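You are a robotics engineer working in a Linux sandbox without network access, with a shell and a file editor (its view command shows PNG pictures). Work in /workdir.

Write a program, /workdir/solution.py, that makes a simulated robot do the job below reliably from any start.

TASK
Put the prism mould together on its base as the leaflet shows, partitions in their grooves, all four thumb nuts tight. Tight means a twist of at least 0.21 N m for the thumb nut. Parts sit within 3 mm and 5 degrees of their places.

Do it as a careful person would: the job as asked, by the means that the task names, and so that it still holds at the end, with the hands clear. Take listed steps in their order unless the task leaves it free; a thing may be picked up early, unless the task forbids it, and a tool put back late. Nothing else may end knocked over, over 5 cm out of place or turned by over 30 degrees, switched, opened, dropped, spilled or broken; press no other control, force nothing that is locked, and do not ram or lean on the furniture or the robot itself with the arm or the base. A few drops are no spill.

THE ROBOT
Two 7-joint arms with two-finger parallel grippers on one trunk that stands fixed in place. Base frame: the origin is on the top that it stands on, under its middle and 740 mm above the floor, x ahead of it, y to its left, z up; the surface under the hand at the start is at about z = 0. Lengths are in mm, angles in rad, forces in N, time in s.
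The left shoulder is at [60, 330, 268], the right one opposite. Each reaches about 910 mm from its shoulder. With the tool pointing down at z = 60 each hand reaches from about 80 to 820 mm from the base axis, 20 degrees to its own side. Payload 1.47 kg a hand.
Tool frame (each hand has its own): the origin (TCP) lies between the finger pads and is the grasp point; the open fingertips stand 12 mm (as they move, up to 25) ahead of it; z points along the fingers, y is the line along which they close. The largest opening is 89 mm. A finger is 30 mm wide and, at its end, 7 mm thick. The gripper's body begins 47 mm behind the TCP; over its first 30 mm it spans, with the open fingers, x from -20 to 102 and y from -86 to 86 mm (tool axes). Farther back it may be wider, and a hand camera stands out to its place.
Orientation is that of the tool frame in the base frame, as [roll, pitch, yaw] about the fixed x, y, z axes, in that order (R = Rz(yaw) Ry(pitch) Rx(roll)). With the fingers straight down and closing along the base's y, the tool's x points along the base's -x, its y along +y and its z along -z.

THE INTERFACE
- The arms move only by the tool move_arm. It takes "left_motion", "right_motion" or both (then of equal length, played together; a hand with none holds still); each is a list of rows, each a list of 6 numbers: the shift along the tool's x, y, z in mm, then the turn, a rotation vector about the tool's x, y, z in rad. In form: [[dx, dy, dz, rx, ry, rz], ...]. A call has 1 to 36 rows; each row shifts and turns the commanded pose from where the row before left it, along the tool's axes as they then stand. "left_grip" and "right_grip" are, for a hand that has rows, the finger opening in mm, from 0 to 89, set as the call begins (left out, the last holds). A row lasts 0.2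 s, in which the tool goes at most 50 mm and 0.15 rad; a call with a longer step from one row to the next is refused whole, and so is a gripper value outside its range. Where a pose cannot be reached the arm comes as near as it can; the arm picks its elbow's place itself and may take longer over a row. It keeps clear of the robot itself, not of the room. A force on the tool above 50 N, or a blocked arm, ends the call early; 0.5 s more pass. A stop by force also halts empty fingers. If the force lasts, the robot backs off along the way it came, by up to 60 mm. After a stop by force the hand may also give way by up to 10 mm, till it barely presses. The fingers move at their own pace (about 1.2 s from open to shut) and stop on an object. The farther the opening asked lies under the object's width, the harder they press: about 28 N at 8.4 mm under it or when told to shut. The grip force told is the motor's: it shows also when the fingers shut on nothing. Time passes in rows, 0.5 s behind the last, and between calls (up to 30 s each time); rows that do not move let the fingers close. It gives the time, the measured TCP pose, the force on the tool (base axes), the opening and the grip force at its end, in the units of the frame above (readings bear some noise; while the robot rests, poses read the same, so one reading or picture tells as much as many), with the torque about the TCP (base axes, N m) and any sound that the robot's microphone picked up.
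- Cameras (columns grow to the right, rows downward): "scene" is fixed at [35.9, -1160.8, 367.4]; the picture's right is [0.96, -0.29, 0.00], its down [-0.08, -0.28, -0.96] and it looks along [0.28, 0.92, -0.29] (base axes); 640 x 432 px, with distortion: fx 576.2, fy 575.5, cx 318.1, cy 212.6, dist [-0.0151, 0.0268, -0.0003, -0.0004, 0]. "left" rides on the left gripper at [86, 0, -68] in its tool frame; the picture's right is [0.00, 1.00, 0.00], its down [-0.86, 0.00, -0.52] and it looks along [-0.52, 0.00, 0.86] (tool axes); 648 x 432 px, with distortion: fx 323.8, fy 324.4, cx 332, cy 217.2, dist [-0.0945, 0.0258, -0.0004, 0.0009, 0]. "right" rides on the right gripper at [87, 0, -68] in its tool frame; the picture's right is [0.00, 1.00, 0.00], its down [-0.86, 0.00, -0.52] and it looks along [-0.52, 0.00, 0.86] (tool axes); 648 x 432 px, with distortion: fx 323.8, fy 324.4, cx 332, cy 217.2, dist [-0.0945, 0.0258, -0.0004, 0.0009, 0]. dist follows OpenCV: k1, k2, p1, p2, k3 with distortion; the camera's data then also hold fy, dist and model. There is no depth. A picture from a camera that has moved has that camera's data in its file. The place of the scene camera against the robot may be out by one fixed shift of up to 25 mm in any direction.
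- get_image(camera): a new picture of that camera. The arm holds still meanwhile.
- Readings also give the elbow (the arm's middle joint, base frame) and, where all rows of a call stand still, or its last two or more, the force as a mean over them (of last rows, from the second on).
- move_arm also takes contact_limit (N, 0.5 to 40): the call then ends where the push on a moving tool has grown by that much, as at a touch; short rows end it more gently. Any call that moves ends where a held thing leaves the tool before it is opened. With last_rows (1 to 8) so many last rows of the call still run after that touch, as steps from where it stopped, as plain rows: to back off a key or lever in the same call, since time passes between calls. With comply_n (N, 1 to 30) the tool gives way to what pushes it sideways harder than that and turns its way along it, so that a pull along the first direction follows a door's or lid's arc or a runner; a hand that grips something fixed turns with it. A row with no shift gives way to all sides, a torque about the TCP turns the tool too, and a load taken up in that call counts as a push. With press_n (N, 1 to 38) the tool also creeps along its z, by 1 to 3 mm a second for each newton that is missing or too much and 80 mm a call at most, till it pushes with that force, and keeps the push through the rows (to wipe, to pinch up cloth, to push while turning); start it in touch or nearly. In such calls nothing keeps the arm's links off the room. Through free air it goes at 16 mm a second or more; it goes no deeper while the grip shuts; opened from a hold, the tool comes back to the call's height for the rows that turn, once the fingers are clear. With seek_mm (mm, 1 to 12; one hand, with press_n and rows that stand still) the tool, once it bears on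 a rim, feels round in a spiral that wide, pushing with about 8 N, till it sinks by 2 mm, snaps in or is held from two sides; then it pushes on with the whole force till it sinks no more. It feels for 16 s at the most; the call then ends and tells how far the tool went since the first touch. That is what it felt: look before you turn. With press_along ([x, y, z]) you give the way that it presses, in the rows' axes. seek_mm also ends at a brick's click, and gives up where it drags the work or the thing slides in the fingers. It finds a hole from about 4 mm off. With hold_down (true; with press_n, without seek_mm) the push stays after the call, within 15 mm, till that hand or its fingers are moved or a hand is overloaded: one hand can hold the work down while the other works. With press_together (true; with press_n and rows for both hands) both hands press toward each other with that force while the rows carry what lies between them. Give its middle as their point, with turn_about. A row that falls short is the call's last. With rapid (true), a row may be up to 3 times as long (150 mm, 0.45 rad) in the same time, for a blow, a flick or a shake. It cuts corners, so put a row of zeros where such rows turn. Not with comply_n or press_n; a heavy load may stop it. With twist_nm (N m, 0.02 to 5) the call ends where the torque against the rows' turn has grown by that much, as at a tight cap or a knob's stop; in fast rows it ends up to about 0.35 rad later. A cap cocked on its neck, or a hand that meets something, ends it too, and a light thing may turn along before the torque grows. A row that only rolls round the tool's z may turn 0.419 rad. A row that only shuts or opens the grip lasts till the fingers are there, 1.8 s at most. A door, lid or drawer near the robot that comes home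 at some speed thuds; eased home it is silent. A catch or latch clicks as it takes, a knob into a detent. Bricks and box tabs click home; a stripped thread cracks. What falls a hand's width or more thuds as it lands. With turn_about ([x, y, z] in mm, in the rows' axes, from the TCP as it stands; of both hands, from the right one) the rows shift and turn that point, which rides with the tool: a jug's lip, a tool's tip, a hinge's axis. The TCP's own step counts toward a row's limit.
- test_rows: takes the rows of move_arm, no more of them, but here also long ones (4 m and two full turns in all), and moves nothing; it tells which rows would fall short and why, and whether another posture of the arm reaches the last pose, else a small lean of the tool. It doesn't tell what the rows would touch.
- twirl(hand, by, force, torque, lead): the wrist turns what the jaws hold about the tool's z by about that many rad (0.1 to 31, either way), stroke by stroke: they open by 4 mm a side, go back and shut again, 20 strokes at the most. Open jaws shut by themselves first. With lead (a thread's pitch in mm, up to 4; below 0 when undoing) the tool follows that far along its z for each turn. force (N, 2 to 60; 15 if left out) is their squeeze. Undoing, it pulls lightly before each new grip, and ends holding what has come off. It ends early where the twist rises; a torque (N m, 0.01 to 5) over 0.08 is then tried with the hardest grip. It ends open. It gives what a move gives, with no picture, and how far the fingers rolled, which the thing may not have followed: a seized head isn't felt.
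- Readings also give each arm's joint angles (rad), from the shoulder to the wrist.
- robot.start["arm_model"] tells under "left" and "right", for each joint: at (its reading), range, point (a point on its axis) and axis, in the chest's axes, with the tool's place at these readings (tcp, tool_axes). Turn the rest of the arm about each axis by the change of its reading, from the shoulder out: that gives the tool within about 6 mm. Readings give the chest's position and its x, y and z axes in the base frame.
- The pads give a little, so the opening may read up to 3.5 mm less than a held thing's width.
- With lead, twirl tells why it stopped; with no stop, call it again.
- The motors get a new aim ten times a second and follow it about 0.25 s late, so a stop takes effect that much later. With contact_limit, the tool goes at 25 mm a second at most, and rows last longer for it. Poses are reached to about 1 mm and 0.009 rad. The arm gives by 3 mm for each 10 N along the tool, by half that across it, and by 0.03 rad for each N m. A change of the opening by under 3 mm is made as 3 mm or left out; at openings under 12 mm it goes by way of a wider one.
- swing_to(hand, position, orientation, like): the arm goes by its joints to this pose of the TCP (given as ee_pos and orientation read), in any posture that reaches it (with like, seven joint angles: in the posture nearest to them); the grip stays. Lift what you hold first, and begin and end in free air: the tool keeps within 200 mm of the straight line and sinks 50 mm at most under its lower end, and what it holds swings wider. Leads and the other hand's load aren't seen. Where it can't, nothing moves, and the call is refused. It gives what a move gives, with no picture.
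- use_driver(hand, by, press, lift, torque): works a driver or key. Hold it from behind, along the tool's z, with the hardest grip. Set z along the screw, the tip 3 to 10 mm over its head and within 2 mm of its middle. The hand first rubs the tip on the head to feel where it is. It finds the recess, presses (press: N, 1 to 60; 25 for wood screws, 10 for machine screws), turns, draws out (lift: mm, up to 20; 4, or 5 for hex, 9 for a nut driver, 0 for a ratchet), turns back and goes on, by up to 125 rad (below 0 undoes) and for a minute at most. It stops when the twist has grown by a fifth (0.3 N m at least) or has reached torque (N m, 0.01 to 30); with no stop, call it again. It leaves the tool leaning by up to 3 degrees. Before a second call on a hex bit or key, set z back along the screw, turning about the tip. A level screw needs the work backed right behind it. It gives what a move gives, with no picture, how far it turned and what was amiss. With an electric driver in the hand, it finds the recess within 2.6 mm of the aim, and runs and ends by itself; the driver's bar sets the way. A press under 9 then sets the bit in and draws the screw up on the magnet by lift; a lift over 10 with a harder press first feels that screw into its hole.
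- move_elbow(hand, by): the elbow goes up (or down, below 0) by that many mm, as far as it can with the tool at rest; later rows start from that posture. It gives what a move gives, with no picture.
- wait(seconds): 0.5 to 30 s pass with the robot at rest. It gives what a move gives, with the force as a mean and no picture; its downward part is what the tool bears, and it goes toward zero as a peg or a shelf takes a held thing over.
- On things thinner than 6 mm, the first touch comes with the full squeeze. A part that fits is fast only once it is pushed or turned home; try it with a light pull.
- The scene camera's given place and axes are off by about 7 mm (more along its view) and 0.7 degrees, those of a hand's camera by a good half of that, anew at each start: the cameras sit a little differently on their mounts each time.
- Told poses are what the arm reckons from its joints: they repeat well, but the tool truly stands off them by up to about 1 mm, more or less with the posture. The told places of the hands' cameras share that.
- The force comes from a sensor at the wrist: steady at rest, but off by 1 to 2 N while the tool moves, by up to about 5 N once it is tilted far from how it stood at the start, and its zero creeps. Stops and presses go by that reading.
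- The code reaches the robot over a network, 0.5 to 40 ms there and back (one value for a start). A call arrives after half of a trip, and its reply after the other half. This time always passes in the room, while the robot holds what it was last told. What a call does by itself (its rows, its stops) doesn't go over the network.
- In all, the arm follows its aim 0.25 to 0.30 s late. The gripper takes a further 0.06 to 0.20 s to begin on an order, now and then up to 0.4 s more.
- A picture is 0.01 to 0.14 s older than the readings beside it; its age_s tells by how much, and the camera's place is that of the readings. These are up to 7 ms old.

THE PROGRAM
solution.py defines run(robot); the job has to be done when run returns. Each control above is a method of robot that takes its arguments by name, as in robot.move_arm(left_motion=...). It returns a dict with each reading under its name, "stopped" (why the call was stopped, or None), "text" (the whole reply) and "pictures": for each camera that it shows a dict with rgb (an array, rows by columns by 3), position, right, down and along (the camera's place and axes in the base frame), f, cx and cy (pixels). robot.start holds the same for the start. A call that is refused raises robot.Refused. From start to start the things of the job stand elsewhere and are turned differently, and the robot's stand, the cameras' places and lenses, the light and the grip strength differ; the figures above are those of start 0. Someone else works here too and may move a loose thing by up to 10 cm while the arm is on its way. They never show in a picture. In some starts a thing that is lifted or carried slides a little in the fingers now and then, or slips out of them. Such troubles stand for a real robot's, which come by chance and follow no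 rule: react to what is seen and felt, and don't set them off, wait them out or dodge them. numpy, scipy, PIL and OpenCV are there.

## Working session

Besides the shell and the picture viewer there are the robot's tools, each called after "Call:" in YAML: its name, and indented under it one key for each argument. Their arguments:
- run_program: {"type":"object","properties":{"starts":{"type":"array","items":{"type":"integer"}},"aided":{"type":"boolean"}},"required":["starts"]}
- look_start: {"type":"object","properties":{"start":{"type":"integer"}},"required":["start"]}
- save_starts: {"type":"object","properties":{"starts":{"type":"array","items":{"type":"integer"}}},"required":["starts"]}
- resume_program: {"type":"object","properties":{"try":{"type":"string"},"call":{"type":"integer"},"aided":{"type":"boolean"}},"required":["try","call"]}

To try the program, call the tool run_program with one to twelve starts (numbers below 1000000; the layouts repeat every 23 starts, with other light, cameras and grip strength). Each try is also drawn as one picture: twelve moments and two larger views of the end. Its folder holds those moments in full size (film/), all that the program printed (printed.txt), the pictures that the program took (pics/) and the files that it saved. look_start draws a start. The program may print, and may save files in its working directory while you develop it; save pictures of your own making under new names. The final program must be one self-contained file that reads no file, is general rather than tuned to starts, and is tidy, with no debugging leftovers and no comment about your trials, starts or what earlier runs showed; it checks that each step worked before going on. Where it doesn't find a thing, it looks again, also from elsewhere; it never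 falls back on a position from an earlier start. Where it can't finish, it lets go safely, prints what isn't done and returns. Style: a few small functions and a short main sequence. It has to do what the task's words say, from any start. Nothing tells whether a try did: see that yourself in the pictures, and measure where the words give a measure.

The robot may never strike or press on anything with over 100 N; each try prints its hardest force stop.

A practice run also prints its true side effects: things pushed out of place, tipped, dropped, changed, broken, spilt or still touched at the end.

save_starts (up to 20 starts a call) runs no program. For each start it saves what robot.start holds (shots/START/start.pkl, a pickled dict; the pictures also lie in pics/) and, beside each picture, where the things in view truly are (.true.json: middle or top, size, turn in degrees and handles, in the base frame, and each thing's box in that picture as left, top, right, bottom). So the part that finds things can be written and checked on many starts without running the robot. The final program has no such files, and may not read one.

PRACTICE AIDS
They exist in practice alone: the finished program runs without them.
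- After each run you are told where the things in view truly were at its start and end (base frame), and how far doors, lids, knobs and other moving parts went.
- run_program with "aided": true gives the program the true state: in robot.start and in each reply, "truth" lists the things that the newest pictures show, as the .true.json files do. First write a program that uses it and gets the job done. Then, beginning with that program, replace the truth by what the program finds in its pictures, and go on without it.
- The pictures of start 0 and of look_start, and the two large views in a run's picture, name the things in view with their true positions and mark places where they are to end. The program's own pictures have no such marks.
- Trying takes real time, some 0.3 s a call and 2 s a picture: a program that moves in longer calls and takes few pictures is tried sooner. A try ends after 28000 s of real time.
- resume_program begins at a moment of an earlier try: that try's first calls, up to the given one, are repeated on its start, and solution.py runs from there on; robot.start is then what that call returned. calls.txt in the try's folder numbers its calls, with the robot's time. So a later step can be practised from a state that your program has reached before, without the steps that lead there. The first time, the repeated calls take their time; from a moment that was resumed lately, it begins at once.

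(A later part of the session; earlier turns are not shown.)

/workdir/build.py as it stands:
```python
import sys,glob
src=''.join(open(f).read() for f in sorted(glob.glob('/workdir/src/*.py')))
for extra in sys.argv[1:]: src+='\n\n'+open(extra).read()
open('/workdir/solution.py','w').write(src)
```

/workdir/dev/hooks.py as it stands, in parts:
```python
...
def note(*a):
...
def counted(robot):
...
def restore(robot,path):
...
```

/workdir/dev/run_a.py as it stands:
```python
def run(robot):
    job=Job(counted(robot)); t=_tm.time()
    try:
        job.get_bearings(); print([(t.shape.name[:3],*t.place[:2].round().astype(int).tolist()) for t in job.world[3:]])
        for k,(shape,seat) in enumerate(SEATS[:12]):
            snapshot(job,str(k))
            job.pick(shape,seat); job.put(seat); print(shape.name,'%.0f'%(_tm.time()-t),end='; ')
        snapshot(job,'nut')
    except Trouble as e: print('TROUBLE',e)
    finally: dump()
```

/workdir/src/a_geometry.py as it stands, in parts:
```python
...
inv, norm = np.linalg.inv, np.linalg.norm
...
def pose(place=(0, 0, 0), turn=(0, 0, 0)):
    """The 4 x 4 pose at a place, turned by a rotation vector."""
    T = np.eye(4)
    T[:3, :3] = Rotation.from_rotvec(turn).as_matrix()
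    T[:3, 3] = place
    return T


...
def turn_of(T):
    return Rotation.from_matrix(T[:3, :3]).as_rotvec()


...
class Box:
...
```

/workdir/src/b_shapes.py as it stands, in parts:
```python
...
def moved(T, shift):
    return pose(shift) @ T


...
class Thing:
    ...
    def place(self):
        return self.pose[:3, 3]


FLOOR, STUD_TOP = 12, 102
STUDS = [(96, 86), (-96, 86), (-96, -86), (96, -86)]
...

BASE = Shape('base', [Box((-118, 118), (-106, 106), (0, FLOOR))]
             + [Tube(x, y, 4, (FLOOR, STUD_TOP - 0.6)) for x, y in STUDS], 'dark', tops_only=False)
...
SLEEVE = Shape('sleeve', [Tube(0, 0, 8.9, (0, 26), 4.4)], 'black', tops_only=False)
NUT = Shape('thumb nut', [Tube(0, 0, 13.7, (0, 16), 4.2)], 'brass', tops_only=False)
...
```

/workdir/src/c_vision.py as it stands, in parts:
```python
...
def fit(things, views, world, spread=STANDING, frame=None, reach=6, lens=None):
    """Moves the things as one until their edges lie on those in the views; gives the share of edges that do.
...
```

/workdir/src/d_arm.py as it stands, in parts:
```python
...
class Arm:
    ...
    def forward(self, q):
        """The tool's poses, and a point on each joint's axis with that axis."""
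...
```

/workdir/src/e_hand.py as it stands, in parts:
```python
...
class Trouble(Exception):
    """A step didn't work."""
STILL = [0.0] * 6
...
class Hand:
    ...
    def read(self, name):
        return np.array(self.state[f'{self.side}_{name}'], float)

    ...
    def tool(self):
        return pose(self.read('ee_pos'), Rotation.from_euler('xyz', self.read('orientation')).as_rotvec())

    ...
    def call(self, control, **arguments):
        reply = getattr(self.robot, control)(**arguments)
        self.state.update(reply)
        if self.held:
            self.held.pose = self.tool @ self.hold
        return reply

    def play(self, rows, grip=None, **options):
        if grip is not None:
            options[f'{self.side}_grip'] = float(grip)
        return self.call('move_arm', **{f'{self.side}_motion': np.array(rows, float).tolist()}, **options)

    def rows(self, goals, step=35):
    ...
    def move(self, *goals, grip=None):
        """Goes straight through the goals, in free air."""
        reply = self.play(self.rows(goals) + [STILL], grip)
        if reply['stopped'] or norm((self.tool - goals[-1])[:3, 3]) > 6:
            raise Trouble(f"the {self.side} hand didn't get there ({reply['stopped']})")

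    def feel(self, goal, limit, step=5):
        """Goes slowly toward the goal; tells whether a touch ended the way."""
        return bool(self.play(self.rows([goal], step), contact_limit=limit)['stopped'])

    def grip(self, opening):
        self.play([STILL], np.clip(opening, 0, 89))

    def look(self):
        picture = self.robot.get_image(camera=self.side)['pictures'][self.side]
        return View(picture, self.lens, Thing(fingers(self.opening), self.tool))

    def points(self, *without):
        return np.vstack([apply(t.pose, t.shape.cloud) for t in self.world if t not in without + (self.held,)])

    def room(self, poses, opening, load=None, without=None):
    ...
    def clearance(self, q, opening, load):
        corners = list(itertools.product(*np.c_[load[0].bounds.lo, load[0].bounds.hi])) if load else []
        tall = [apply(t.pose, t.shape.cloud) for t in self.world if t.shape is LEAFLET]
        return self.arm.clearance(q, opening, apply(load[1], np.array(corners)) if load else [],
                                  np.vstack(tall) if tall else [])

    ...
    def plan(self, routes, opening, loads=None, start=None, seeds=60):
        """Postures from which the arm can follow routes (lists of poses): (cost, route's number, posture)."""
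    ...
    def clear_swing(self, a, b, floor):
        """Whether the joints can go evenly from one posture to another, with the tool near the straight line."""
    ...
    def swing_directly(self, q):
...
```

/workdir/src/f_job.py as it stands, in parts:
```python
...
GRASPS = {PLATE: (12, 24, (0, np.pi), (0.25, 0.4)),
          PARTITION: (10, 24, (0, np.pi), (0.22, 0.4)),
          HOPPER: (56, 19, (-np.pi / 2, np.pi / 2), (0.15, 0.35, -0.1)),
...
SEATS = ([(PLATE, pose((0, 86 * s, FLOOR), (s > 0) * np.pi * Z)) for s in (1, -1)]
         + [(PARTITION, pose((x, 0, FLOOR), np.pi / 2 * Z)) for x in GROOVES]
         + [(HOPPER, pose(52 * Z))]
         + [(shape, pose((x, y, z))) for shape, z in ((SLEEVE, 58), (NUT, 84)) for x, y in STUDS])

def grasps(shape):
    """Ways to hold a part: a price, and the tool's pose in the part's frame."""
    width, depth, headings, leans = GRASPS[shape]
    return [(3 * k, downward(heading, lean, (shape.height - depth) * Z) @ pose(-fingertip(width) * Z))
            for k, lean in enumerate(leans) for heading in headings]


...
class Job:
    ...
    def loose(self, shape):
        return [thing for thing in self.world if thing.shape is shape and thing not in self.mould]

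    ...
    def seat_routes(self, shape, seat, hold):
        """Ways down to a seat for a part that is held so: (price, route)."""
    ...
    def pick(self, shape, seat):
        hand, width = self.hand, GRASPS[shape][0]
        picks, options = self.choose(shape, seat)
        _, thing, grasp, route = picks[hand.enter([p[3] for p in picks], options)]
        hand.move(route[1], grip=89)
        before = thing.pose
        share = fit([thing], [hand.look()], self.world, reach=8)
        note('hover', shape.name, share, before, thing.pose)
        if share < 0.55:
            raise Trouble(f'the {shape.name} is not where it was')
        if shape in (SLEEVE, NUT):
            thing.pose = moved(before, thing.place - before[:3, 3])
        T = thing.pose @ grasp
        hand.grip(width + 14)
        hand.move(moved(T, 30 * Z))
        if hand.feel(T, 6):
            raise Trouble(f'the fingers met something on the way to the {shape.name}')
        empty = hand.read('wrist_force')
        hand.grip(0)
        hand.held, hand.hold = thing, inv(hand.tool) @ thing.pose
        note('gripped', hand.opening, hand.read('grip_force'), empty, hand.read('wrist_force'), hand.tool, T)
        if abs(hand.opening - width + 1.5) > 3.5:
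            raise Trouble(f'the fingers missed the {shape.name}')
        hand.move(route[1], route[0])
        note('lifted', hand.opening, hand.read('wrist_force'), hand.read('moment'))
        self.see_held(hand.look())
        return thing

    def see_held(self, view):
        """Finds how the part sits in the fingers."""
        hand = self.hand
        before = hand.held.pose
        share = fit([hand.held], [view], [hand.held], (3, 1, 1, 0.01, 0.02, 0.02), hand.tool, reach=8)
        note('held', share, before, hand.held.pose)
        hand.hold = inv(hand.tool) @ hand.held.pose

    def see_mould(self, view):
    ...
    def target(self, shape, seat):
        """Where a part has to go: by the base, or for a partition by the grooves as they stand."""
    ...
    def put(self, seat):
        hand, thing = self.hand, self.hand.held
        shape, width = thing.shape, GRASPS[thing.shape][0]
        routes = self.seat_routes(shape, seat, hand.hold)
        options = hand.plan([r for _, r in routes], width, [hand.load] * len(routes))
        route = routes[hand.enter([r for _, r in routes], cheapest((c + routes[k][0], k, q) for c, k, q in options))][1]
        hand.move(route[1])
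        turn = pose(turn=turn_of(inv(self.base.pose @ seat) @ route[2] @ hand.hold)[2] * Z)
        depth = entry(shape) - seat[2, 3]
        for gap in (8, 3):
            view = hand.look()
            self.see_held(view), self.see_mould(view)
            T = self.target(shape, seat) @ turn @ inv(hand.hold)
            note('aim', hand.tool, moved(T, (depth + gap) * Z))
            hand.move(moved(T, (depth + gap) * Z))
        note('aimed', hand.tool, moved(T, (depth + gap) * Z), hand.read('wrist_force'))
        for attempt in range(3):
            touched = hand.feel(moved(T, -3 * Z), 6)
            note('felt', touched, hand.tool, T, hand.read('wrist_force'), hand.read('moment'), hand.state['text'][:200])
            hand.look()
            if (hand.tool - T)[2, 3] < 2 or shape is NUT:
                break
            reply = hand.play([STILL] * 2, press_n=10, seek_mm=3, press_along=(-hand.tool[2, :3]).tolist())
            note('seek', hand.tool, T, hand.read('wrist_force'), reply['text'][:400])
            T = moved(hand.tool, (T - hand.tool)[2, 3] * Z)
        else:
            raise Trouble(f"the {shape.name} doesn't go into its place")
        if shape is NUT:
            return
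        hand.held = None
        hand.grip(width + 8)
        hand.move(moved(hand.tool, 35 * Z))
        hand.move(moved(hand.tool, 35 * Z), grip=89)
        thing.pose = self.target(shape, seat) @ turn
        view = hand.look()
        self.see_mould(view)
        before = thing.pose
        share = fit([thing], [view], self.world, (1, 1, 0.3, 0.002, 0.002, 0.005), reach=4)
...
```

View /workdir/v/a.png

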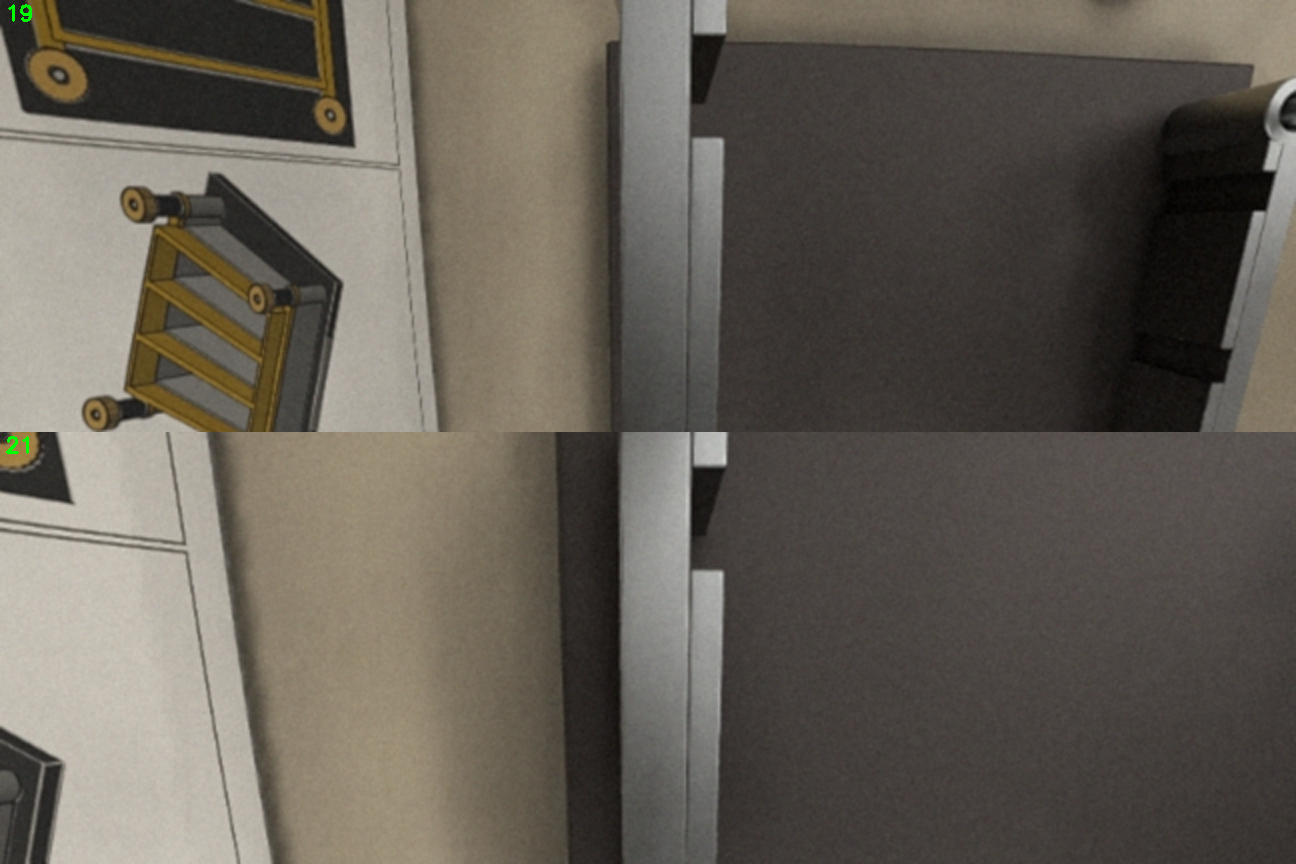

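```bash
cd /workdir && python3 - <<'EOF'
p='src/b_shapes.py'; s=open(p).read()
s=s.replace("FLOOR, STUD_TOP = 12, 102","FLOOR, STUD_TOP = 15, 102").replace("Box((-118, 118), (-106, 106), (0, FLOOR))","Box((-117.8, 117.8), (-105.8, 105.8), (3, FLOOR))")
open(p,'w').write(s)
p='src/e_hand.py'; s=open(p).read()
s=s.replace('''    def feel(self''','''    def settle(self, goal):
        """Goes to a pose exactly. The arm ignores very small changes, so each correction is made by a detour."""
        for _ in range(5):
            self.move(moved(goal, 3 * Z) @ pose(turn=0.04 * Z), goal)
            off = inv(goal) @ self.tool
            if norm(off[:2, 3]) < 0.55 and abs(turn_of(off)[2]) < 0.0035:
                return

    def feel(self''')
s=s.replace('''        return bool(self.play(self.rows([goal], step), contact_limit=limit)['stopped'])
''','''        return bool(self.play(self.rows([goal], step), contact_limit=limit)['stopped'])

    def wiggle(self, radius):
        """Goes once round a small level circle and back to its middle."""
        angles = np.linspace(0, 2.5 * np.pi, 16)
        ring = [moved(self.tool, radius * np.array([np.cos(a), np.sin(a), 0])) for a in angles]
        self.play(self.rows(ring + [self.tool]) + [STILL])

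    def bears(self):
        """The weight that the wrist carries."""
        return -self.read('wrist_force')[2]
''')
open(p,'w').write(s)
p='src/f_job.py'; s=open(p).read()
s=s.replace("(0, np.pi), (0.22, 0.4))","(0, np.pi), (0.3, 0.45))").replace("pose(52 * Z)","pose(55 * Z)").replace("((SLEEVE, 58), (NUT, 84))","((SLEEVE, 61), (NUT, 87))")
s=s.replace('''        hand.held, hand.hold = thing, inv(hand.tool) @ thing.pose
''','''        hand.held, hand.hold = thing, inv(grasp) @ pose((inv(thing.pose) @ hand.tool - grasp)[:3, 3] * -1)
        hand.hold[1, 3] = 0
''')
s=s.replace('''        share = fit([hand.held], [view], [hand.held], (3, 1, 1, 0.01, 0.02, 0.02), hand.tool, reach=8)
        note('held', share, before, hand.held.pose)
        hand.hold = inv(hand.tool) @ hand.held.pose
''','''        share = fit([hand.held], [view], [hand.held], (1, 0.2, 0.3, 3e-4, 0.002, 0.001), hand.tool, reach=6)
        note('held', share, hand.tool, hand.held.pose @ inv(hand.hold), (inv(hand.tool) @ hand.held.pose)[1, 3])
        hand.hold = inv(hand.tool) @ hand.held.pose
''')
i=s.index("        for gap in (8, 3):"); j=s.index("        if shape is NUT:\n            return")
s=s[:i]+'''        view = hand.look()
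        self.see_held(view), self.see_mould(view)
        T = self.target(shape, seat) @ turn @ inv(hand.hold)
        hand.settle(moved(T, (depth + 3) * Z))
        note('aimed', hand.tool, moved(T, (depth + 3) * Z), hand.read('wrist_force'), hand.read('moment'))
        weight = hand.bears()
        for level in (2.5, 5.5) if shape is not NUT else ():
            for radius in (1.5, 2.2, 3, 0):
                touched = hand.feel(moved(hand.tool, ((T - hand.tool)[2, 3] + depth - level) * Z), 10)
                note('level', level, touched, hand.tool, moved(T, (depth - level) * Z), weight - hand.bears(), hand.read('wrist_force'), hand.read('moment'))
                if weight - hand.bears() < min(1.2, 0.6 * weight + 0.6) and not touched or not radius:
                    break
                hand.wiggle(radius)
                note('wiggled', weight - hand.bears(), hand.read('wrist_force'), hand.read('moment'))
        touched = hand.feel(moved(hand.tool, ((T - hand.tool)[2, 3] - 3) * Z), 8)
        note('felt', touched, (hand.tool - T)[:3, 3], hand.read('wrist_force'), hand.read('moment'))
        hand.look()
        if (hand.tool - T)[2, 3] > 2.5 and shape is not NUT:
            raise Trouble(f"the {shape.name} doesn't go into its place")
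'''+s[j:]
open(p,'w').write(s)
EOF
python3 build.py dev/hooks.py dev/run_a.py && python3 -c "import solution"
```

```text
(no output)
```

Call:
run_program:
  starts: [5]

```text
start 5: the program ran to its end; ended at 353 s after 263 calls; force stops 0; side effects: pm spacer2 is still touched; picture: runs/014_start5/film.png
truly, at the start (base frame, mm): grooved end plate middle [161.0, -52.0, 20.0], turned -89.0 degrees; grooved end plate middle [231.0, 1.0, 20.0], turned 77.0 degrees; mould partition middle [390.0, 72.0, 20.0], turned -90.0 degrees; mould partition middle [454.0, 27.0, 20.0], turned -93.0 degrees; mould partition middle [362.0, -15.0, 20.0], turned -83.0 degrees; mould partition middle [382.0, -64.0, 20.0], turned -95.0 degrees; filling hopper middle [332.0, -518.0, 13.0], turned -91.0 degrees; spacer sleeve middle [475.0, -503.0, 13.0], turned -93.0 degrees; spacer sleeve middle [467.0, -558.0, 13.0], turned -105.0 degrees; spacer sleeve middle [546.0, -593.0, 13.0], turned -64.0 degrees; spacer sleeve middle [567.0, -495.0, 13.0], turned -96.0 degrees; thumb nut middle [140.0, -432.0, 8.0], turned -98.0 degrees; thumb nut middle [160.0, -512.0, 8.0], turned -76.0 degrees; thumb nut middle [132.0, -583.0, 8.0], turned -97.0 degrees; thumb nut middle [68.0, -542.0, 8.0], turned -53.0 degrees; leaflet middle [579.0, -250.0, 133.0], turned -90.0 degrees
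truly, at the end (base frame, mm): grooved end plate middle [396.0, -270.0, 35.0], turned 90.0 degrees; grooved end plate middle [224.0, -270.0, 35.0], turned -90.0 degrees; mould partition middle [310.0, -196.0, 35.0], turned -90.0 degrees; mould partition middle [310.0, -246.0, 35.0], turned 90.0 degrees; mould partition middle [309.0, -346.0, 35.0], turned 90.0 degrees; mould partition middle [310.0, -295.0, 35.0], turned -90.0 degrees; filling hopper middle [310.0, -271.0, 68.0], turned -90.0 degrees; spacer sleeve middle [224.0, -173.0, 74.0], turned -104.0 degrees; spacer sleeve middle [505.0, -665.0, 246.0], turned -147.0 degrees; spacer sleeve middle [567.0, -495.0, 13.0], turned -96.0 degrees; thumb nut middle [160.0, -512.0, 8.0], turned -76.0 degrees; thumb nut middle [132.0, -583.0, 8.0], turned -97.0 degrees; thumb nut middle [68.0, -542.0, 8.0], turned -53.0 degrees; tie bolt middle [360.0, 393.0, 98.0], turned -90.0 degrees; tie bolt middle [420.0, 393.0, 98.0], turned -90.0 degrees; tie bolt middle [480.0, 393.0, 98.0], turned -90.0 degrees
[('bas', 310, -270), ('lea', 482, -250), ('hop', 332, -517), ('end', 230, 1), ('end', 161, -52), ('par', 361, -15), ('par', 382, -64), ('par', 389, 72), ('par', 453, 27), ('sle', 567, -495), ('sle', 546, -593), ('sle', 475, -503), ('sle', 467, -557), ('thu', 132, -582), ('thu', 68, -541), ('thu', 159, -512), ('thu', 139, -432)]
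end plate 96; end plate 134; partition 168; partition 202; partition 240; partition 278; hopper 318; sleeve 370; TROUBLE the right arm finds no way there
```

```bash
cd /workdir && tail -n +13 runs/014_start5/log.txt | grep -v "swing right ok" | grep -v "  plate" | cut -c1-170
```

```text
#### snapshot 0 call 36 clock 49.7
[v11 c40] hover end plate 0.94 D[-0.46 -0.71  0.18] r[-0.   0.6  0.3]
[v11 c44] gripped 12.00 28.2 [0.6 0.5 0.2] [-0.2  0.1  0.3] D[-0.32 -0.09 -0.08] r[-1.5 -3.3  0.1]
[v11 c45] lifted 12.00 [-0.2  0.1 -7.1] [-0.06 -0.03 -0.01]
[v12 c46] held 0.89 D[-0.17  0.23 -0.06] r[-0.   0.3  0.4] 0.23
[v13 c50] held 0.89 D[-0.37 -0.08  0.12] r[-0. -0.  0.] 0.15
[v13 c50] mould 0.87 D[ 0.08  0.05 -0.23] r[ 0.  -0.  -0.3]
[v13 c52] aimed D[ 0.05  0.45 -0.11] r[ 6.2 -1.5 -0.8] [ 0.3  0.1 -6.5] [0.06 0.05 0.  ]
[v13 c53] level 2.50 False D[-0.17  0.04  0.35] r[ 4.2 -0.5 -0.8] -0.70 [ 1.2  0.9 -7.2] [0.05 0.01 0.05]
[v13 c54] level 5.50 False D[-0.1   0.05  0.06] r[ 5.2  1.5 -0.8] 0.40 [ 0.6  1.7 -6.1] [ 0.11 -0.03  0.02]
[v13 c55] felt True [-0.25 -0.08  0.88] [ 2.   0.9 -7.4] [0.09 0.04 0.04]
[v15 c60] mould 0.85 D[-0.13 -0.08 -0.02] r[-0.   0.   0.6]
[v15 c60] placed 0.94 D[ 0.47 -0.25  0.37] r[ 0.1  0.7 -0.3]
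#### snapshot 1 call 61 clock 92.0
[v16 c65] hover end plate 0.93 D[ 0.29  0.21 -0.31] r[-0.  -0.2 -4.4]
[v16 c69] gripped 12.00 28.4 [ 0.2 -0.1  0.3] [0.5 0.2 0.9] D[-0.57 -0.07  0.37] r[2.6 0.5 4.2]
[v16 c70] lifted 12.00 [ 0.   0.4 -6.8] [-0.11 -0.03  0.  ]
[v17 c71] held 0.83 D[-0.15  0.38 -0.19] r[-0.  -0.   0.1] 0.38
[v18 c75] held 0.87 D[ 0.09 -0.14  0.  ] r[ 0.   0.1 -0.7] 0.25
[v18 c75] mould 0.95 D[ 0.03 -0.15  0.14] r[-0.   0.1 -0.4]
[v18 c78] aimed D[-0.03 -0.17 -0.21] r[-3.2 -1.2 -2.9] [ 0.1  0.3 -6.7] [0.02 0.04 0.01]
[v18 c79] level 2.50 False D[-0.05 -0.07 -0.53] r[-3.2 -1.2 -2.9] 0.20 [ 0.2  0.5 -6.5] [0.09 0.09 0.03]
[v18 c80] level 5.50 False D[-0.66 -0.17  0.24] r[-3.2 -1.2 -2.9] 0.20 [-0.3  0.8 -6.5] [ 0.11 -0.03  0.03]
[v18 c81] felt True [ 0.03 -0.48  0.8 ] [-0.3  0.5 -5.7] [-0.07  0.05  0.04]
[v20 c86] mould 0.91 D[ 0.23 -0.12  0.31] r[ 0.  -0.  -0.5]
[v20 c86] placed 0.94 D[ 0.07 -0.42  0.52] r[ 0.  -0.8 -1.2]
#### snapshot 2 call 87 clock 125.3
[v21 c91] hover partition 0.83 D[ 0.19 -0.52 -0.22] r[ 0.  -0.1 -5.2]
[v21 c95] gripped 9.90 28.0 [0.1 0.5 0.3] [ 0.3 -0.7  0.8] D[-0.75  0.45  0.15] r[-0.6  0.3  2.8]
[v21 c96] lifted 9.90 [ 0.  -0.1 -5.2] [-0.02  0.03  0.01]
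[v22 c97] held 0.63 D[-0.22  0.06  0.06] r[-0.  -0.   0.2] 0.06
[v23 c101] held 0.71 D[-0.14  0.14  0.04] r[-0.  -0.1  0.4] 0.19
[v23 c101] mould 0.89 D[-0.35 -0.06 -0.36] r[0.  0.1 0.2]
[v23 c103] aimed D[ 0.37 -0.11 -0.22] r[ 1.  -3.3  0.9] [-0.2  0.2 -4.6] [-0.01 -0.1   0.02]
[v23 c104] level 2.50 False D[0.5  0.59 0.35] r[ 3.  -3.3  0.9] 0.00 [ 0.5  1.1 -4.6] [ 0.01 -0.02 -0.03]
[v23 c105] level 5.50 False D[0.37 0.59 0.1 ] r[ 3.  -4.3  0.9] 0.10 [-0.2  0.8 -4.5] [-0.03 -0.12  0.  ]
[v23 c106] felt True [ 0.19 -0.39 -0.42] [ 0.2  0.2 -2.7] [ 0.01 -0.04  0.01]
[v25 c111] mould 0.91 D[ 0.07 -0.05  0.03] r[ 0.   0.1 -0.1]
[v25 c111] placed 0.99 D[ 0.46  0.3  -0.01] r[-0.   0.1 -0.4]
#### snapshot 3 call 112 clock 157.2
[v26 c116] hover partition 0.90 D[-0.79 -0.05 -0.16] r[ 0.  -0.   0.2]
[v26 c120] gripped 9.90 28.2 [0.  0.3 0.5] [0.  0.7 0.5] D[-0.12  0.37 -0.3 ] r[ 0.6 -0.2 -1.1]
[v26 c121] lifted 9.90 [ 0.   0.  -4.4] [ 0.   -0.09  0.  ]
[v27 c122] held 0.73 D[-0.44  0.29  0.13] r[-0.  -0.3  0.2] 0.29
[v28 c126] held 0.70 D[ 0.06 -0.18  0.05] r[-0.  -0.1 -0. ] 0.12
[v28 c126] mould 0.93 D[-0.   -0.17  0.02] r[ 0.  -0.1  0. ]
[v28 c130] aimed D[ 0.39 -0.08  0.4 ] r[ 1.   0.9 -2.2] [ 0.   0.4 -4.7] [-0.03 -0.07  0.02]
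[v28 c131] level 2.50 False D[ 0.38  0.02 -0.23] r[ 1.   0.9 -2.2] 0.30 [-0.1  0.5 -4.4] [-0.04 -0.09  0.03]
[v28 c132] level 5.50 False D[ 0.07 -0.18  0.41] r[ 1.   0.9 -2.2] 0.30 [-0.1 -0.1 -4.4] [-0.02 -0.07  0.04]
[v28 c133] felt True [ 0.29  0.08 -0.33] [ 0.5  0.1 -3.6] [-0.04  0.02  0.05]
[v30 c138] mould 0.89 D[ 0.16 -0.6  -0.37] r[0.  0.  0.8]
[v30 c138] placed 0.99 D[-0.54 -0.55 -0.12] r[ 0.1 -0.2 -0.1]
#### snapshot 4 call 139 clock 188.5
[v31 c143] hover partition 0.99 D[ 0.11  0.48 -0.2 ] r[-0.   0.1 -3.9]
[v31 c147] gripped 9.90 27.9 [0.2 0.1 0.5] [-0.1  0.2  0.8] D[ 0.12 -0.08  0.42] r[-1.7  7.5  0.1]
[v31 c148] lifted 9.90 [-0.1  0.2 -4.7] [-0.04  0.06 -0.01]
[v32 c149] held 0.72 D[-0.32  0.25  0.09] r[-0.  -0.2  0.4] 0.25
[v33 c153] held 0.67 D[-0.02  0.42  0.  ] r[-0.  -0.1  0.8] 0.66
[v33 c153] mould 0.94 D[-0.03  0.74  0.52] r[ 0.  -0.1 -0.3]
[v33 c156] aimed D[0.27 0.34 0.28] r[4.7 1.8 1.7] [ 0.4  0.4 -4. ] [-0.02 -0.05  0.02]
[v33 c157] level 2.50 False D[ 0.5  -0.07  0.87] r[4.7 1.8 1.7] -0.20 [ 0.2  0.5 -4.2] [-0.05 -0.07  0.03]
[v33 c158] level 5.50 False D[ 0.32  0.14 -0.23] r[4.7 1.8 1.7] 0.30 [ 0.   0.3 -3.7] [-0.01 -0.11  0.01]
[v33 c159] felt True [ 1.24  0.06 -0.21] [ 0.1  0.2 -3. ] [-0.03 -0.22  0.  ]
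[v35 c164] mould 0.92 D[-0.32 -0.43 -0.27] r[ 0.1 -0.1 -0.4]
[v35 c164] placed 1.00 D[ 0.58 -0.45 -0.1 ] r[0.1 0.2 1.8]
#### snapshot 5 call 165 clock 223.3
[v36 c169] hover partition 0.90 D[-0.86 -0.52  0.14] r[0.  0.1 0.3]
[v36 c173] gripped 9.90 28.0 [0.  0.  0.6] [ 0.  -0.7  0.5] D[-0.45 -0.07 -0.4 ] r[-2.3  6.6  2.5]
[v36 c174] lifted 9.90 [-0.2  0.7 -4.2] [-0.07 -0.11  0.04]
[v37 c175] held 0.83 D[ 0.21  0.08 -0.06] r[-0.   0.2  0.1] 0.08
[v38 c179] held 0.67 D[ 0.17  0.19 -0.05] r[-0.   0.   0.5] 0.26
[v38 c179] mould 0.94 D[0.12 0.52 0.19] r[0. 0. 0.]
[v38 c184] aimed D[-0.78  0.41 -0.25] r[-3.9 -5.6  0.2] [ 0.1  0.3 -4.6] [-0.02 -0.05  0.02]
[v38 c185] level 2.50 False D[-0.08  0.11  0.18] r[-1.9 -5.6  0.2] 0.50 [-0.2  1.2 -4.1] [ 0.08 -0.03 -0.05]
[v38 c186] level 5.50 False D[-0.12 -0.09 -0.67] r[-3.9 -5.6  0.2] 0.20 [-0.3  1.3 -4.4] [-0.04 -0.09  0.  ]
[v38 c187] felt True [0.18 0.19 0.3 ] [-0.5  0.4 -2.4] [-0.02 -0.16  0.02]
[v40 c192] mould 0.92 D[ 0.11 -0.03 -0.07] r[0.1 0.  0.1]
[v40 c192] placed 0.99 D[-0.07  0.03 -0.03] r[-0.  -0.1  2.2]
#### snapshot 6 call 193 clock 256.7
[v41 c197] hover hopper 0.99 D[ 0.02 -0.71  0.4 ] r[-0.5  2.8 -0.2]
[v41 c201] gripped 55.90 27.7 [-0.2  0.2  0.7] [-0.3  0.8  2.1] D[-0.09  0.47 -0.5 ] r[-0.1 -1.8 -0.6]
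[v41 c202] lifted 55.90 [-0.5 -0.2 -3.2] [ 0.05 -0.1   0.  ]
[v42 c203] held 0.88 D[0.12 0.29 0.35] r[-0.  -0.8  0.6] 0.29
[v43 c207] held 0.94 D[ 0.25 -0.12  0.03] r[-0.   0.1  0.2] 0.17
[v43 c207] mould 0.93 D[-0.34  0.07  0.05] r[-0.  -0.  -0.5]
[v43 c208] aimed D[0.34 0.26 0.26] r[-0.7 -0.5  1. ] [-0.6  0.  -2.7] [ 0.02 -0.13  0.01]
[v43 c209] level 2.50 False D[0.47 0.26 0.07] r[-0.7 -0.5  1. ] -0.30 [-0.5  0.3 -3. ] [-0.03 -0.1   0.02]
[v43 c210] level 5.50 False D[ 0.19  0.26 -0.78] r[-1.9 -0.5  1. ] -0.40 [ 0.1  0.5 -3.1] [-0.06 -0.02  0.02]
[v43 c211] felt True [-0.03 -0.36  0.4 ] [ 0.1  0.6 -2.2] [-0.08 -0.06  0.03]
[v45 c216] mould 0.89 D[ 0.12 -0.08 -0.1 ] r[0.1 0.  0.5]
[v45 c216] placed 0.99 D[-0.3   0.06  0.44] r[0.4 1.  2.4]
#### snapshot 7 call 217 clock 292.5
[v46 c221] hover sleeve 0.95 D[ 0.71 -0.76 -0.1 ] r[-0.3 -0.2  0.6]
[v46 c225] gripped 17.90 28.1 [-0.2  0.1  0.8] [-0.4  0.1  1.2] D[-0.38 -0.18  0.47] r[-0.7  2.9  1.8]
[v46 c226] lifted 17.90 [-0.4  0.2  0.5] [-0.03 -0.06  0.  ]
[v47 c227] held 0.69 D[-0.67  0.23  0.12] r[-0.  -0.2 -0. ] 0.23
[v48 c231] held 0.64 D[0.21 0.05 0.07] r[ 0. -0. -0.] 0.28
[v48 c231] mould 0.78 D[-0.48  0.07  0.18] r[ 0. -0. -1.]
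[v48 c232] aimed D[-0.21 -0.17  0.21] r[-4.8 -2.3  2.4] [-0.2  0.2  0.7] [-0.03 -0.03  0.01]
[v48 c233] level 2.50 False D[-0.24 -0.52  1.11] r[-4.8 -1.3  2.4] 1.60 [ 0.3 -0.6  2.3] [-0.01 -0.03  0.01]
[v48 c234] wiggled 0.50 [0.  0.1 1.2] [-0.01 -0.02  0.01]
[v48 c235] level 2.50 False D[ 0.31  0.13 -0.29] r[-2.8 -1.3  2.4] 0.10 [ 0.3 -0.1  0.8] [-0.01 -0.01  0.01]
[v48 c236] level 5.50 False D[ 0.23 -0.14 -0.59] r[-4.8 -1.3  2.4] 0.00 [0.  0.3 0.7] [-0.05  0.01  0.01]
[v48 c237] felt True [ 0.64  0.07 -0.69] [0.1 0.1 1.4] [-0.01  0.01  0.01]
[v50 c242] mould 0.85 D[-0.24 -0.18 -0.09] r[ 0.1 -0.1  0.4]
[v50 c242] placed 0.72 D[ 0.2   0.25 -0.02] r[-0.1  0.1  0. ]
#### snapshot 8 call 243 clock 325.8
[v51 c248] hover sleeve 0.92 D[-0.9  -0.63 -0.1 ] r[-0.   0.2  0. ]
[v51 c252] gripped 17.90 28.3 [-0.4  0.3  1.3] [-0.4  0.5  1.2] D[ 0.04 -0.31  0.11] r[ 1.4  7.2 -6.5]
[v51 c253] lifted 17.90 [0.1 0.5 1. ] [-0.07  0.02  0.  ]
[v52 c254] held 0.68 D[0.08 0.11 0.17] r[-0.  -0.1  0. ] 0.11
   swing right REFUSED [ 0.2  -0.2  -0.81  2.4   0.97  0.14 -0.45] [ 546. -594.  211.] dev 1.53 dq 1.53 t 0.0
   swing right REFUSED [ 0.2  -0.2  -0.81  2.4   0.97  0.14 -0.45] [ 452. -744.  284.] dev 1.42 dq 1.42 t 0.0
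   swing right REFUSED [ 0.2  -0.2  -0.81  2.4   0.97  0.14 -0.45] [ 325. -895.  281.] dev 1.23 dq 1.23 t 0.0
   swing right REFUSED [ 0.61 -0.34 -0.65  2.37  2.91 -1.06 -0.94] [ 487. -658.  261.] dev 1.94 dq 1.94 t 0.0
   swing right REFUSED [ 0.68 -0.36 -0.7   2.18  2.86 -1.31 -1.68] [ 487. -658.  261.] dev 1.89 dq 1.89 t 0.0
```

```bash
cd /workdir && tail -n 14 runs/014_start5/log.txt | cut -c1-170; tail -n 12 runs/014_start5/calls.txt; cat > dev/run_t.py <<'EOF'
def run(robot):
    job=restore(counted(robot),'/workdir/runs/014_start5/snap_8.pkl'); h=job.hand
    shape,seat=SEATS[8]
    th=min(job.loose(SLEEVE),key=lambda t:norm(t.place[:2]-h.tool[:2,3])); h.held=th; h.hold=inv(grasps(SLEEVE)[0][1]); h.play([STILL])
    routes=job.seat_routes(shape,seat,h.hold); print([(round(p,1),r[0][:3,3].round(),r[2][:2,0].round(2)) for p,r in routes])
    options=h.plan([r for _,r in routes],18,[h.load]*len(routes),seeds=150); q0=h.read('joint angles'); T0=h.tool
    tried=[]
    for c,k,q in options:
        if all(np.abs(q-o).max()>.3 for o in tried) and len(tried)<14:
            tried.append(q); T=h.arm.forward(q[None])[0][0]
            try:
                h.call('swing_to',hand='right',position=T[:3,3].tolist(),like=q.tolist(),orientation=Rotation.from_matrix(T[:3,:3]).as_euler('xyz').tolist()); r='ok dev %.2f follow %s'%(np.abs(h.read('joint angles')-q).max(),robot.test_rows(right_motion=np.array(h.rows(routes[k][1][1:])).tolist())['text'][:90])
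                h.swing_directly(q0)
            except robot.Refused as e: r=str(e)[:150]
            print('%.1f'%c,k,q,h.clearance(q[None],18,h.load),h.clear_swing(q0,q,0),r)
EOF
python3 build.py dev/hooks.py dev/run_t.py
```

```text
   swing right ok [ 1.77 -0.52 -2.06  1.7  -0.49  1.22 -0.7 ] [ 546. -593.  210.] dev 0.04 dq 0.52 t 1.4
[v51 c248] hover sleeve 0.92 D[-0.9  -0.63 -0.1 ] r[-0.   0.2  0. ]
[v51 c252] gripped 17.90 28.3 [-0.4  0.3  1.3] [-0.4  0.5  1.2] D[ 0.04 -0.31  0.11] r[ 1.4  7.2 -6.5]
[v51 c253] lifted 17.90 [0.1 0.5 1. ] [-0.07  0.02  0.  ]
[v52 c254] held 0.68 D[0.08 0.11 0.17] r[-0.  -0.1  0. ] 0.11
   swing right REFUSED [ 0.2  -0.2  -0.81  2.4   0.97  0.14 -0.45] [ 546. -594.  211.] dev 1.53 dq 1.53 t 0.0
   swing right ok [ 1.61 -0.48 -2.18  1.46 -0.4   1.41 -0.9 ] [ 452. -744.  284.] dev 0.08 dq 0.25 t 6.5
   swing right REFUSED [ 0.2  -0.2  -0.81  2.4   0.97  0.14 -0.45] [ 452. -744.  284.] dev 1.42 dq 1.42 t 0.0
   swing right ok [ 1.04 -0.63 -2.    1.53 -0.22  1.06 -0.77] [ 325. -895.  281.] dev 0.03 dq 0.52 t 1.6
   swing right REFUSED [ 0.2  -0.2  -0.81  2.4   0.97  0.14 -0.45] [ 325. -895.  281.] dev 1.23 dq 1.23 t 0.0
   swing right ok [ 1.4  -0.38 -1.69  1.63  0.13  0.76 -1.05] [ 648. -571.  453.] dev 0.04 dq 0.39 t 1.5
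   swing right ok [ 0.2  -0.2  -0.81  2.4   0.97  0.14 -0.45] [ 487. -658.  261.] dev 0.01 dq 1.19 t 2.7
   swing right REFUSED [ 0.61 -0.34 -0.65  2.37  2.91 -1.06 -0.94] [ 487. -658.  261.] dev 1.94 dq 1.94 t 0.0
   swing right REFUSED [ 0.68 -0.36 -0.7   2.18  2.86 -1.31 -1.68] [ 487. -658.  261.] dev 1.89 dq 1.89 t 0.0
247 332.2 s move_arm
248 332.3 s get_image
249 334.1 s move_arm
250 335.3 s move_arm
251 337.1 s move_arm
252 338.5 s move_arm
253 340.5 s move_arm
254 340.6 s get_image
255 347.0 s swing_to
256 348.6 s swing_to
257 350.1 s swing_to
258 352.8 s swing_to
```

Call:
resume_program:
  try: "014_start5"
  call: 254

```text
start 5: the program ran to its end; ended at 343 s after 16 calls; force stops 0; side effects: pm spacer2 is still touched; picture: runs/015_start5/film.png
truly, at the start (base frame, mm): grooved end plate middle [161.0, -52.0, 20.0], turned -89.0 degrees; grooved end plate middle [231.0, 1.0, 20.0], turned 77.0 degrees; mould partition middle [390.0, 72.0, 20.0], turned -90.0 degrees; mould partition middle [454.0, 27.0, 20.0], turned -93.0 degrees; mould partition middle [362.0, -15.0, 20.0], turned -83.0 degrees; mould partition middle [382.0, -64.0, 20.0], turned -95.0 degrees; filling hopper middle [332.0, -518.0, 13.0], turned -91.0 degrees; spacer sleeve middle [475.0, -503.0, 13.0], turned -93.0 degrees; spacer sleeve middle [467.0, -558.0, 13.0], turned -105.0 degrees; spacer sleeve middle [546.0, -593.0, 13.0], turned -64.0 degrees; spacer sleeve middle [567.0, -495.0, 13.0], turned -96.0 degrees; thumb nut middle [140.0, -432.0, 8.0], turned -98.0 degrees; thumb nut middle [160.0, -512.0, 8.0], turned -76.0 degrees; thumb nut middle [132.0, -583.0, 8.0], turned -97.0 degrees; thumb nut middle [68.0, -542.0, 8.0], turned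 -53.0 degrees; leaflet middle [579.0, -250.0, 133.0], turned -90.0 degrees
truly, at the end (base frame, mm): grooved end plate middle [396.0, -270.0, 35.0], turned 90.0 degrees; grooved end plate middle [224.0, -270.0, 35.0], turned -90.0 degrees; mould partition middle [310.0, -196.0, 35.0], turned -90.0 degrees; mould partition middle [310.0, -246.0, 35.0], turned 90.0 degrees; mould partition middle [309.0, -346.0, 35.0], turned 90.0 degrees; mould partition middle [310.0, -295.0, 35.0], turned -90.0 degrees; filling hopper middle [310.0, -271.0, 68.0], turned -90.0 degrees; spacer sleeve middle [475.0, -503.0, 13.0], turned -93.0 degrees; spacer sleeve middle [224.0, -173.0, 74.0], turned -104.0 degrees; spacer sleeve middle [547.0, -593.0, 186.0], turned -64.0 degrees; spacer sleeve middle [567.0, -495.0, 13.0], turned -96.0 degrees; thumb nut middle [140.0, -432.0, 8.0], turned -98.0 degrees; thumb nut middle [160.0, -512.0, 8.0], turned -76.0 degrees; thumb nut middle [132.0, -583.0, 8.0], turned -97.0 degrees; thumb nut middle [68.0, -542.0, 8.0], turned -53.0 degrees; tie bolt middle [360.0, 393.0, 98.0], turned -90.0 degrees
[(np.float64(4.9), array([ 289., -381.,  210.]), array([-0., -1.])), (np.float64(2.4), array([ 289., -381.,  210.]), array([0.5 , 0.87])), (np.float64(4.9), array([ 289., -381.,  210.]), array([0., 1.])), (np.float64(2.4), array([ 289., -381.,  210.]), array([-0.5 , -0.87]))]
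3.4 0 [ 1.67  0.53 -2.24  2.4  -2.69 -1.14 -2.41] [80.21] False it found no way there; nothing moved
3.5 1 [ 1.67  0.53 -2.24  2.4  -2.69 -1.14  1.25] [79.17] False it found no way there; nothing moved
3.6 2 [ 1.77  0.47 -2.29  2.39 -2.75 -1.11  0.82] [91.05] False it found no way there; nothing moved
3.9 3 [ 1.18 -0.65 -0.96  2.41  2.58 -1.2  -0.49] [100.74] False it found no way there; nothing moved
4.0 0 [ 0.97 -0.49 -0.87  2.39  2.73 -1.12 -1.22] [100.95] False it found no way there; nothing moved
4.1 3 [ 1.34  0.84 -2.15  2.45 -2.44 -1.32 -2.26] [62.47] False it found no way there; nothing moved
4.1 2 [ 1.03 -0.53 -0.9   2.4   2.69 -1.14  1.98] [100.72] False it found no way there; nothing moved
4.2 1 [ 1.04 -0.54 -0.9   2.4   2.68 -1.14  2.51] [101.16] False it found no way there; nothing moved
4.2 1 [ 1.29  0.91 -2.15  2.46 -2.4  -1.37  0.81] [66.79] False it found no way there; nothing moved
4.2 2 [ 1.27  0.93 -2.15  2.46 -2.39 -1.38  0.27] [68.88] False it found no way there; nothing moved
4.4 0 [ 2.05  0.36 -2.46  2.37 -2.89 -1.07 -2.14] [103.] False it found no way there; nothing moved
4.5 3 [ 0.77 -0.4  -0.76  2.38  2.84 -1.08 -0.85] [102.55] False it found no way there; nothing moved
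4.6 3 [ 1.45 -0.96 -1.    2.47  2.37 -1.4  -0.16] [100.57] False it found no way there; nothing moved
4.7 0 [ 1.47 -0.99 -1.    2.47  2.36 -1.42 -0.66] [100.3] False it found no way there; nothing moved
```

```bash
cd /workdir && cat runs/008_start0/solution.py | tail -45 | cut -c1-260; head -c 3000 runs/008_start0/printed.txt; ls runs/008_start0 runs/007*
```

```text
            p=R@s.p[i]+t;a=R@s.a[i];P.append(p);A.append(a)
            Q=rot(a*(q[:,i]-s.q0[i])[:,None]); R=Q@R; t=np.einsum('nij,nj->ni',Q,t-p)+p
        return R@s.tcp+t,R@s.R,np.stack(P,1),np.stack(A,1)
    def ik(s,q,p,R,its=40):
        for it in range(its):
            t,Rq,P,A=s.fk(q)
            J=np.concatenate([np.cross(A,t[:,None]-P)/300,A],2).transpose(0,2,1)
            e=np.c_[(p-t)/300,Rot.from_matrix(R@Rq.transpose(0,2,1)).as_rotvec()]
            dq=np.einsum('nij,ni->nj',J,np.linalg.solve(J@J.transpose(0,2,1)+1e-4*np.eye(6),e[...,None])[...,0])
            q=q+dq/np.maximum(1,np.abs(dq).max(1)/0.5)[:,None]
        return q,np.linalg.norm(e,axis=1)
    def all(s,p,R,n=400,margin=0.12):
        q=np.random.default_rng(0).uniform(s.lim[:,0],s.lim[:,1],(n,7))
        q,e=s.ik(q,np.array(p,float),R)
        mid=s.lim.mean(1); q=(q-mid+np.pi)%(2*np.pi)+mid-np.pi
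        return q[(e<1e-3)&(q>s.lim[:,0]+margin).all(1)&(q<s.lim[:,1]-margin).all(1)]
def run(robot):
    np.set_printoptions(suppress=True,linewidth=200,precision=2)
    a=Arm(robot,'right'); l=Arm(robot,'left'); k=Kin(robot.start,'right'); rng=np.random.default_rng(int(robot.start['right_ee_pos'][2])); out=[]
    l.go([350,250,350],down(0))
    def swing(q):
        p,R,_,_=k.fk(q); q0=a.last['right_joint angles']
        try:
            r=robot.swing_to(hand='right',position=[float(x) for x in p[0]],orientation=[float(x) for x in Rot.from_matrix(R[0]).as_euler('xyz')],like=[float(x) for x in q]); a.last=r
            got=np.array(r['right_joint angles']); msg=r['stopped']
        except robot.Refused as e:
            got=None;msg=str(e)
        out.append((q0,q,got,msg,a.last['right_gripper_width'])); return got is not None
    for trial in range(22):
        az=-2.0; r=200; z=rng.choice([60,60,110,200]); 
        R=rot(np.r_[rng.normal(0,0.1,2),0])@down(rng.uniform(-np.pi,np.pi))
        P=lambda r:np.array([60+r*np.cos(az),-330+r*np.sin(az),z])
        q=k.all(P(r+20),R,200,0.15)
        if not len(q): continue
        q=q[(k.fk(q)[2][:,3,2]>480)&(np.abs(q[:,0])<2.6)]
        if not len(q): continue
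        cur=np.array(a.last['right_joint angles']); o=np.argsort(np.abs(q-cur).sum(1))
        q=q[o[rng.integers(len(o)//2+1)]]
        a.move([[0]*6],grip=[89,36][trial%2])
        if not swing(q): print('start refused',q); out.pop(); continue
        for r in range(200,70,-12):
            qq,e=k.ik(np.array([a.last['right_joint angles']]),P(r),R,8); qq=qq[0]
            if e[0]>1e-3 or (qq<k.lim[:,0]+.05).any() or (qq>k.lim[:,1]-.05).any(): print('limit',r,z,qq); break
            if not swing(qq): print('refused',r,z,qq,a.last['right_gripper_width']); break
    pickle.dump(out,open('sw.pkl','wb'))
go [350 250 350] -> [349.7, 250.3, 350.1] [-3.14, 0.0, 3.142] None [0.279, -0.599, -0.007, 2.229, -0.003, 1.511, -2.869] 2.1 []
refused 116 60 [-0.25  0.92 -2.23  3.11 -2.23 -0.91  2.07] 89.0
limit 164 60 [ 0.2   0.95 -2.35  3.14 -2.17 -0.65 -2.35]
refused 140 60 [-0.21  0.66 -2.21  2.99 -2.32 -0.76 -0.64] 89.0
limit 164 60 [ 0.18  0.63 -2.71  3.12 -2.31 -0.54 -2.93]
refused 152 60 [-0.88 -0.46 -0.6   3.    2.43 -0.6   2.75] 89.0
limit 164 110 [-1.73 -1.13 -0.43  3.12 -0.36  1.21 -1.89]
refused 152 200 [-1.51 -1.3  -0.28  2.92 -0.32  1.58 -0.24] 88.3
refused 128 60 [-0.39  0.56 -2.03  2.91 -2.42 -0.79 -0.47] 35.5
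limit 164 60 [-1.85 -0.73 -0.12  3.15 -0.19  0.89  2.18]
limit 152 110 [ 0.2   0.44 -2.7   2.84 -2.67 -0.82 -3.01]
refused 128 60 [-0.12  0.85 -2.31  3.1  -2.26 -0.81  2.09] 89.0
refused 116 110 [-0.06  1.06 -2.47  3.04 -2.47 -1.06  2.17] 36.5
refused 116 200 [ 0.07  0.93 -2.6   2.75 -2.75 -1.27 -0.07] 89.0
limit 200 60 [ 0.07  0.1  -1.86  2.66  3.03 -0.54  1.4 ]
limit 176 110 [-1.8  -1.04 -0.33  3.11 -0.27  1.12 -1.57]
refused 140 200 [-0.14  1.22 -2.63  2.83 -2.56 -1.33  1.93] 36.5
limit 200 60 [-1.03 -0.1  -1.14  2.67 -3.06 -0.53 -1.82]
refused 128 200 [-0.92 -0.95 -0.51  2.76  2.71 -1.25 -1.66] 35.8
start refused [ 2.6   0.53  1.87  2.73  2.37 -0.62 -0.89]
refused 140 60 [-0.1   0.73 -2.15  2.97 -2.34 -0.75 -1.68] 35.2
refused 140 60 [-0.16  0.56 -2.48  3.06 -2.34 -0.69 -0.65] 89.0
refused 164 200 [-1.05 -0.72 -0.63  2.62  2.77 -1.14  0.3 ] 35.5
runs/007_start0:
calls.txt
film
film.png
pics
printed.txt
solution.py

runs/008_start0:
calls.txt
film
film.png
pics
printed.txt
solution.py
sw.pkl
```

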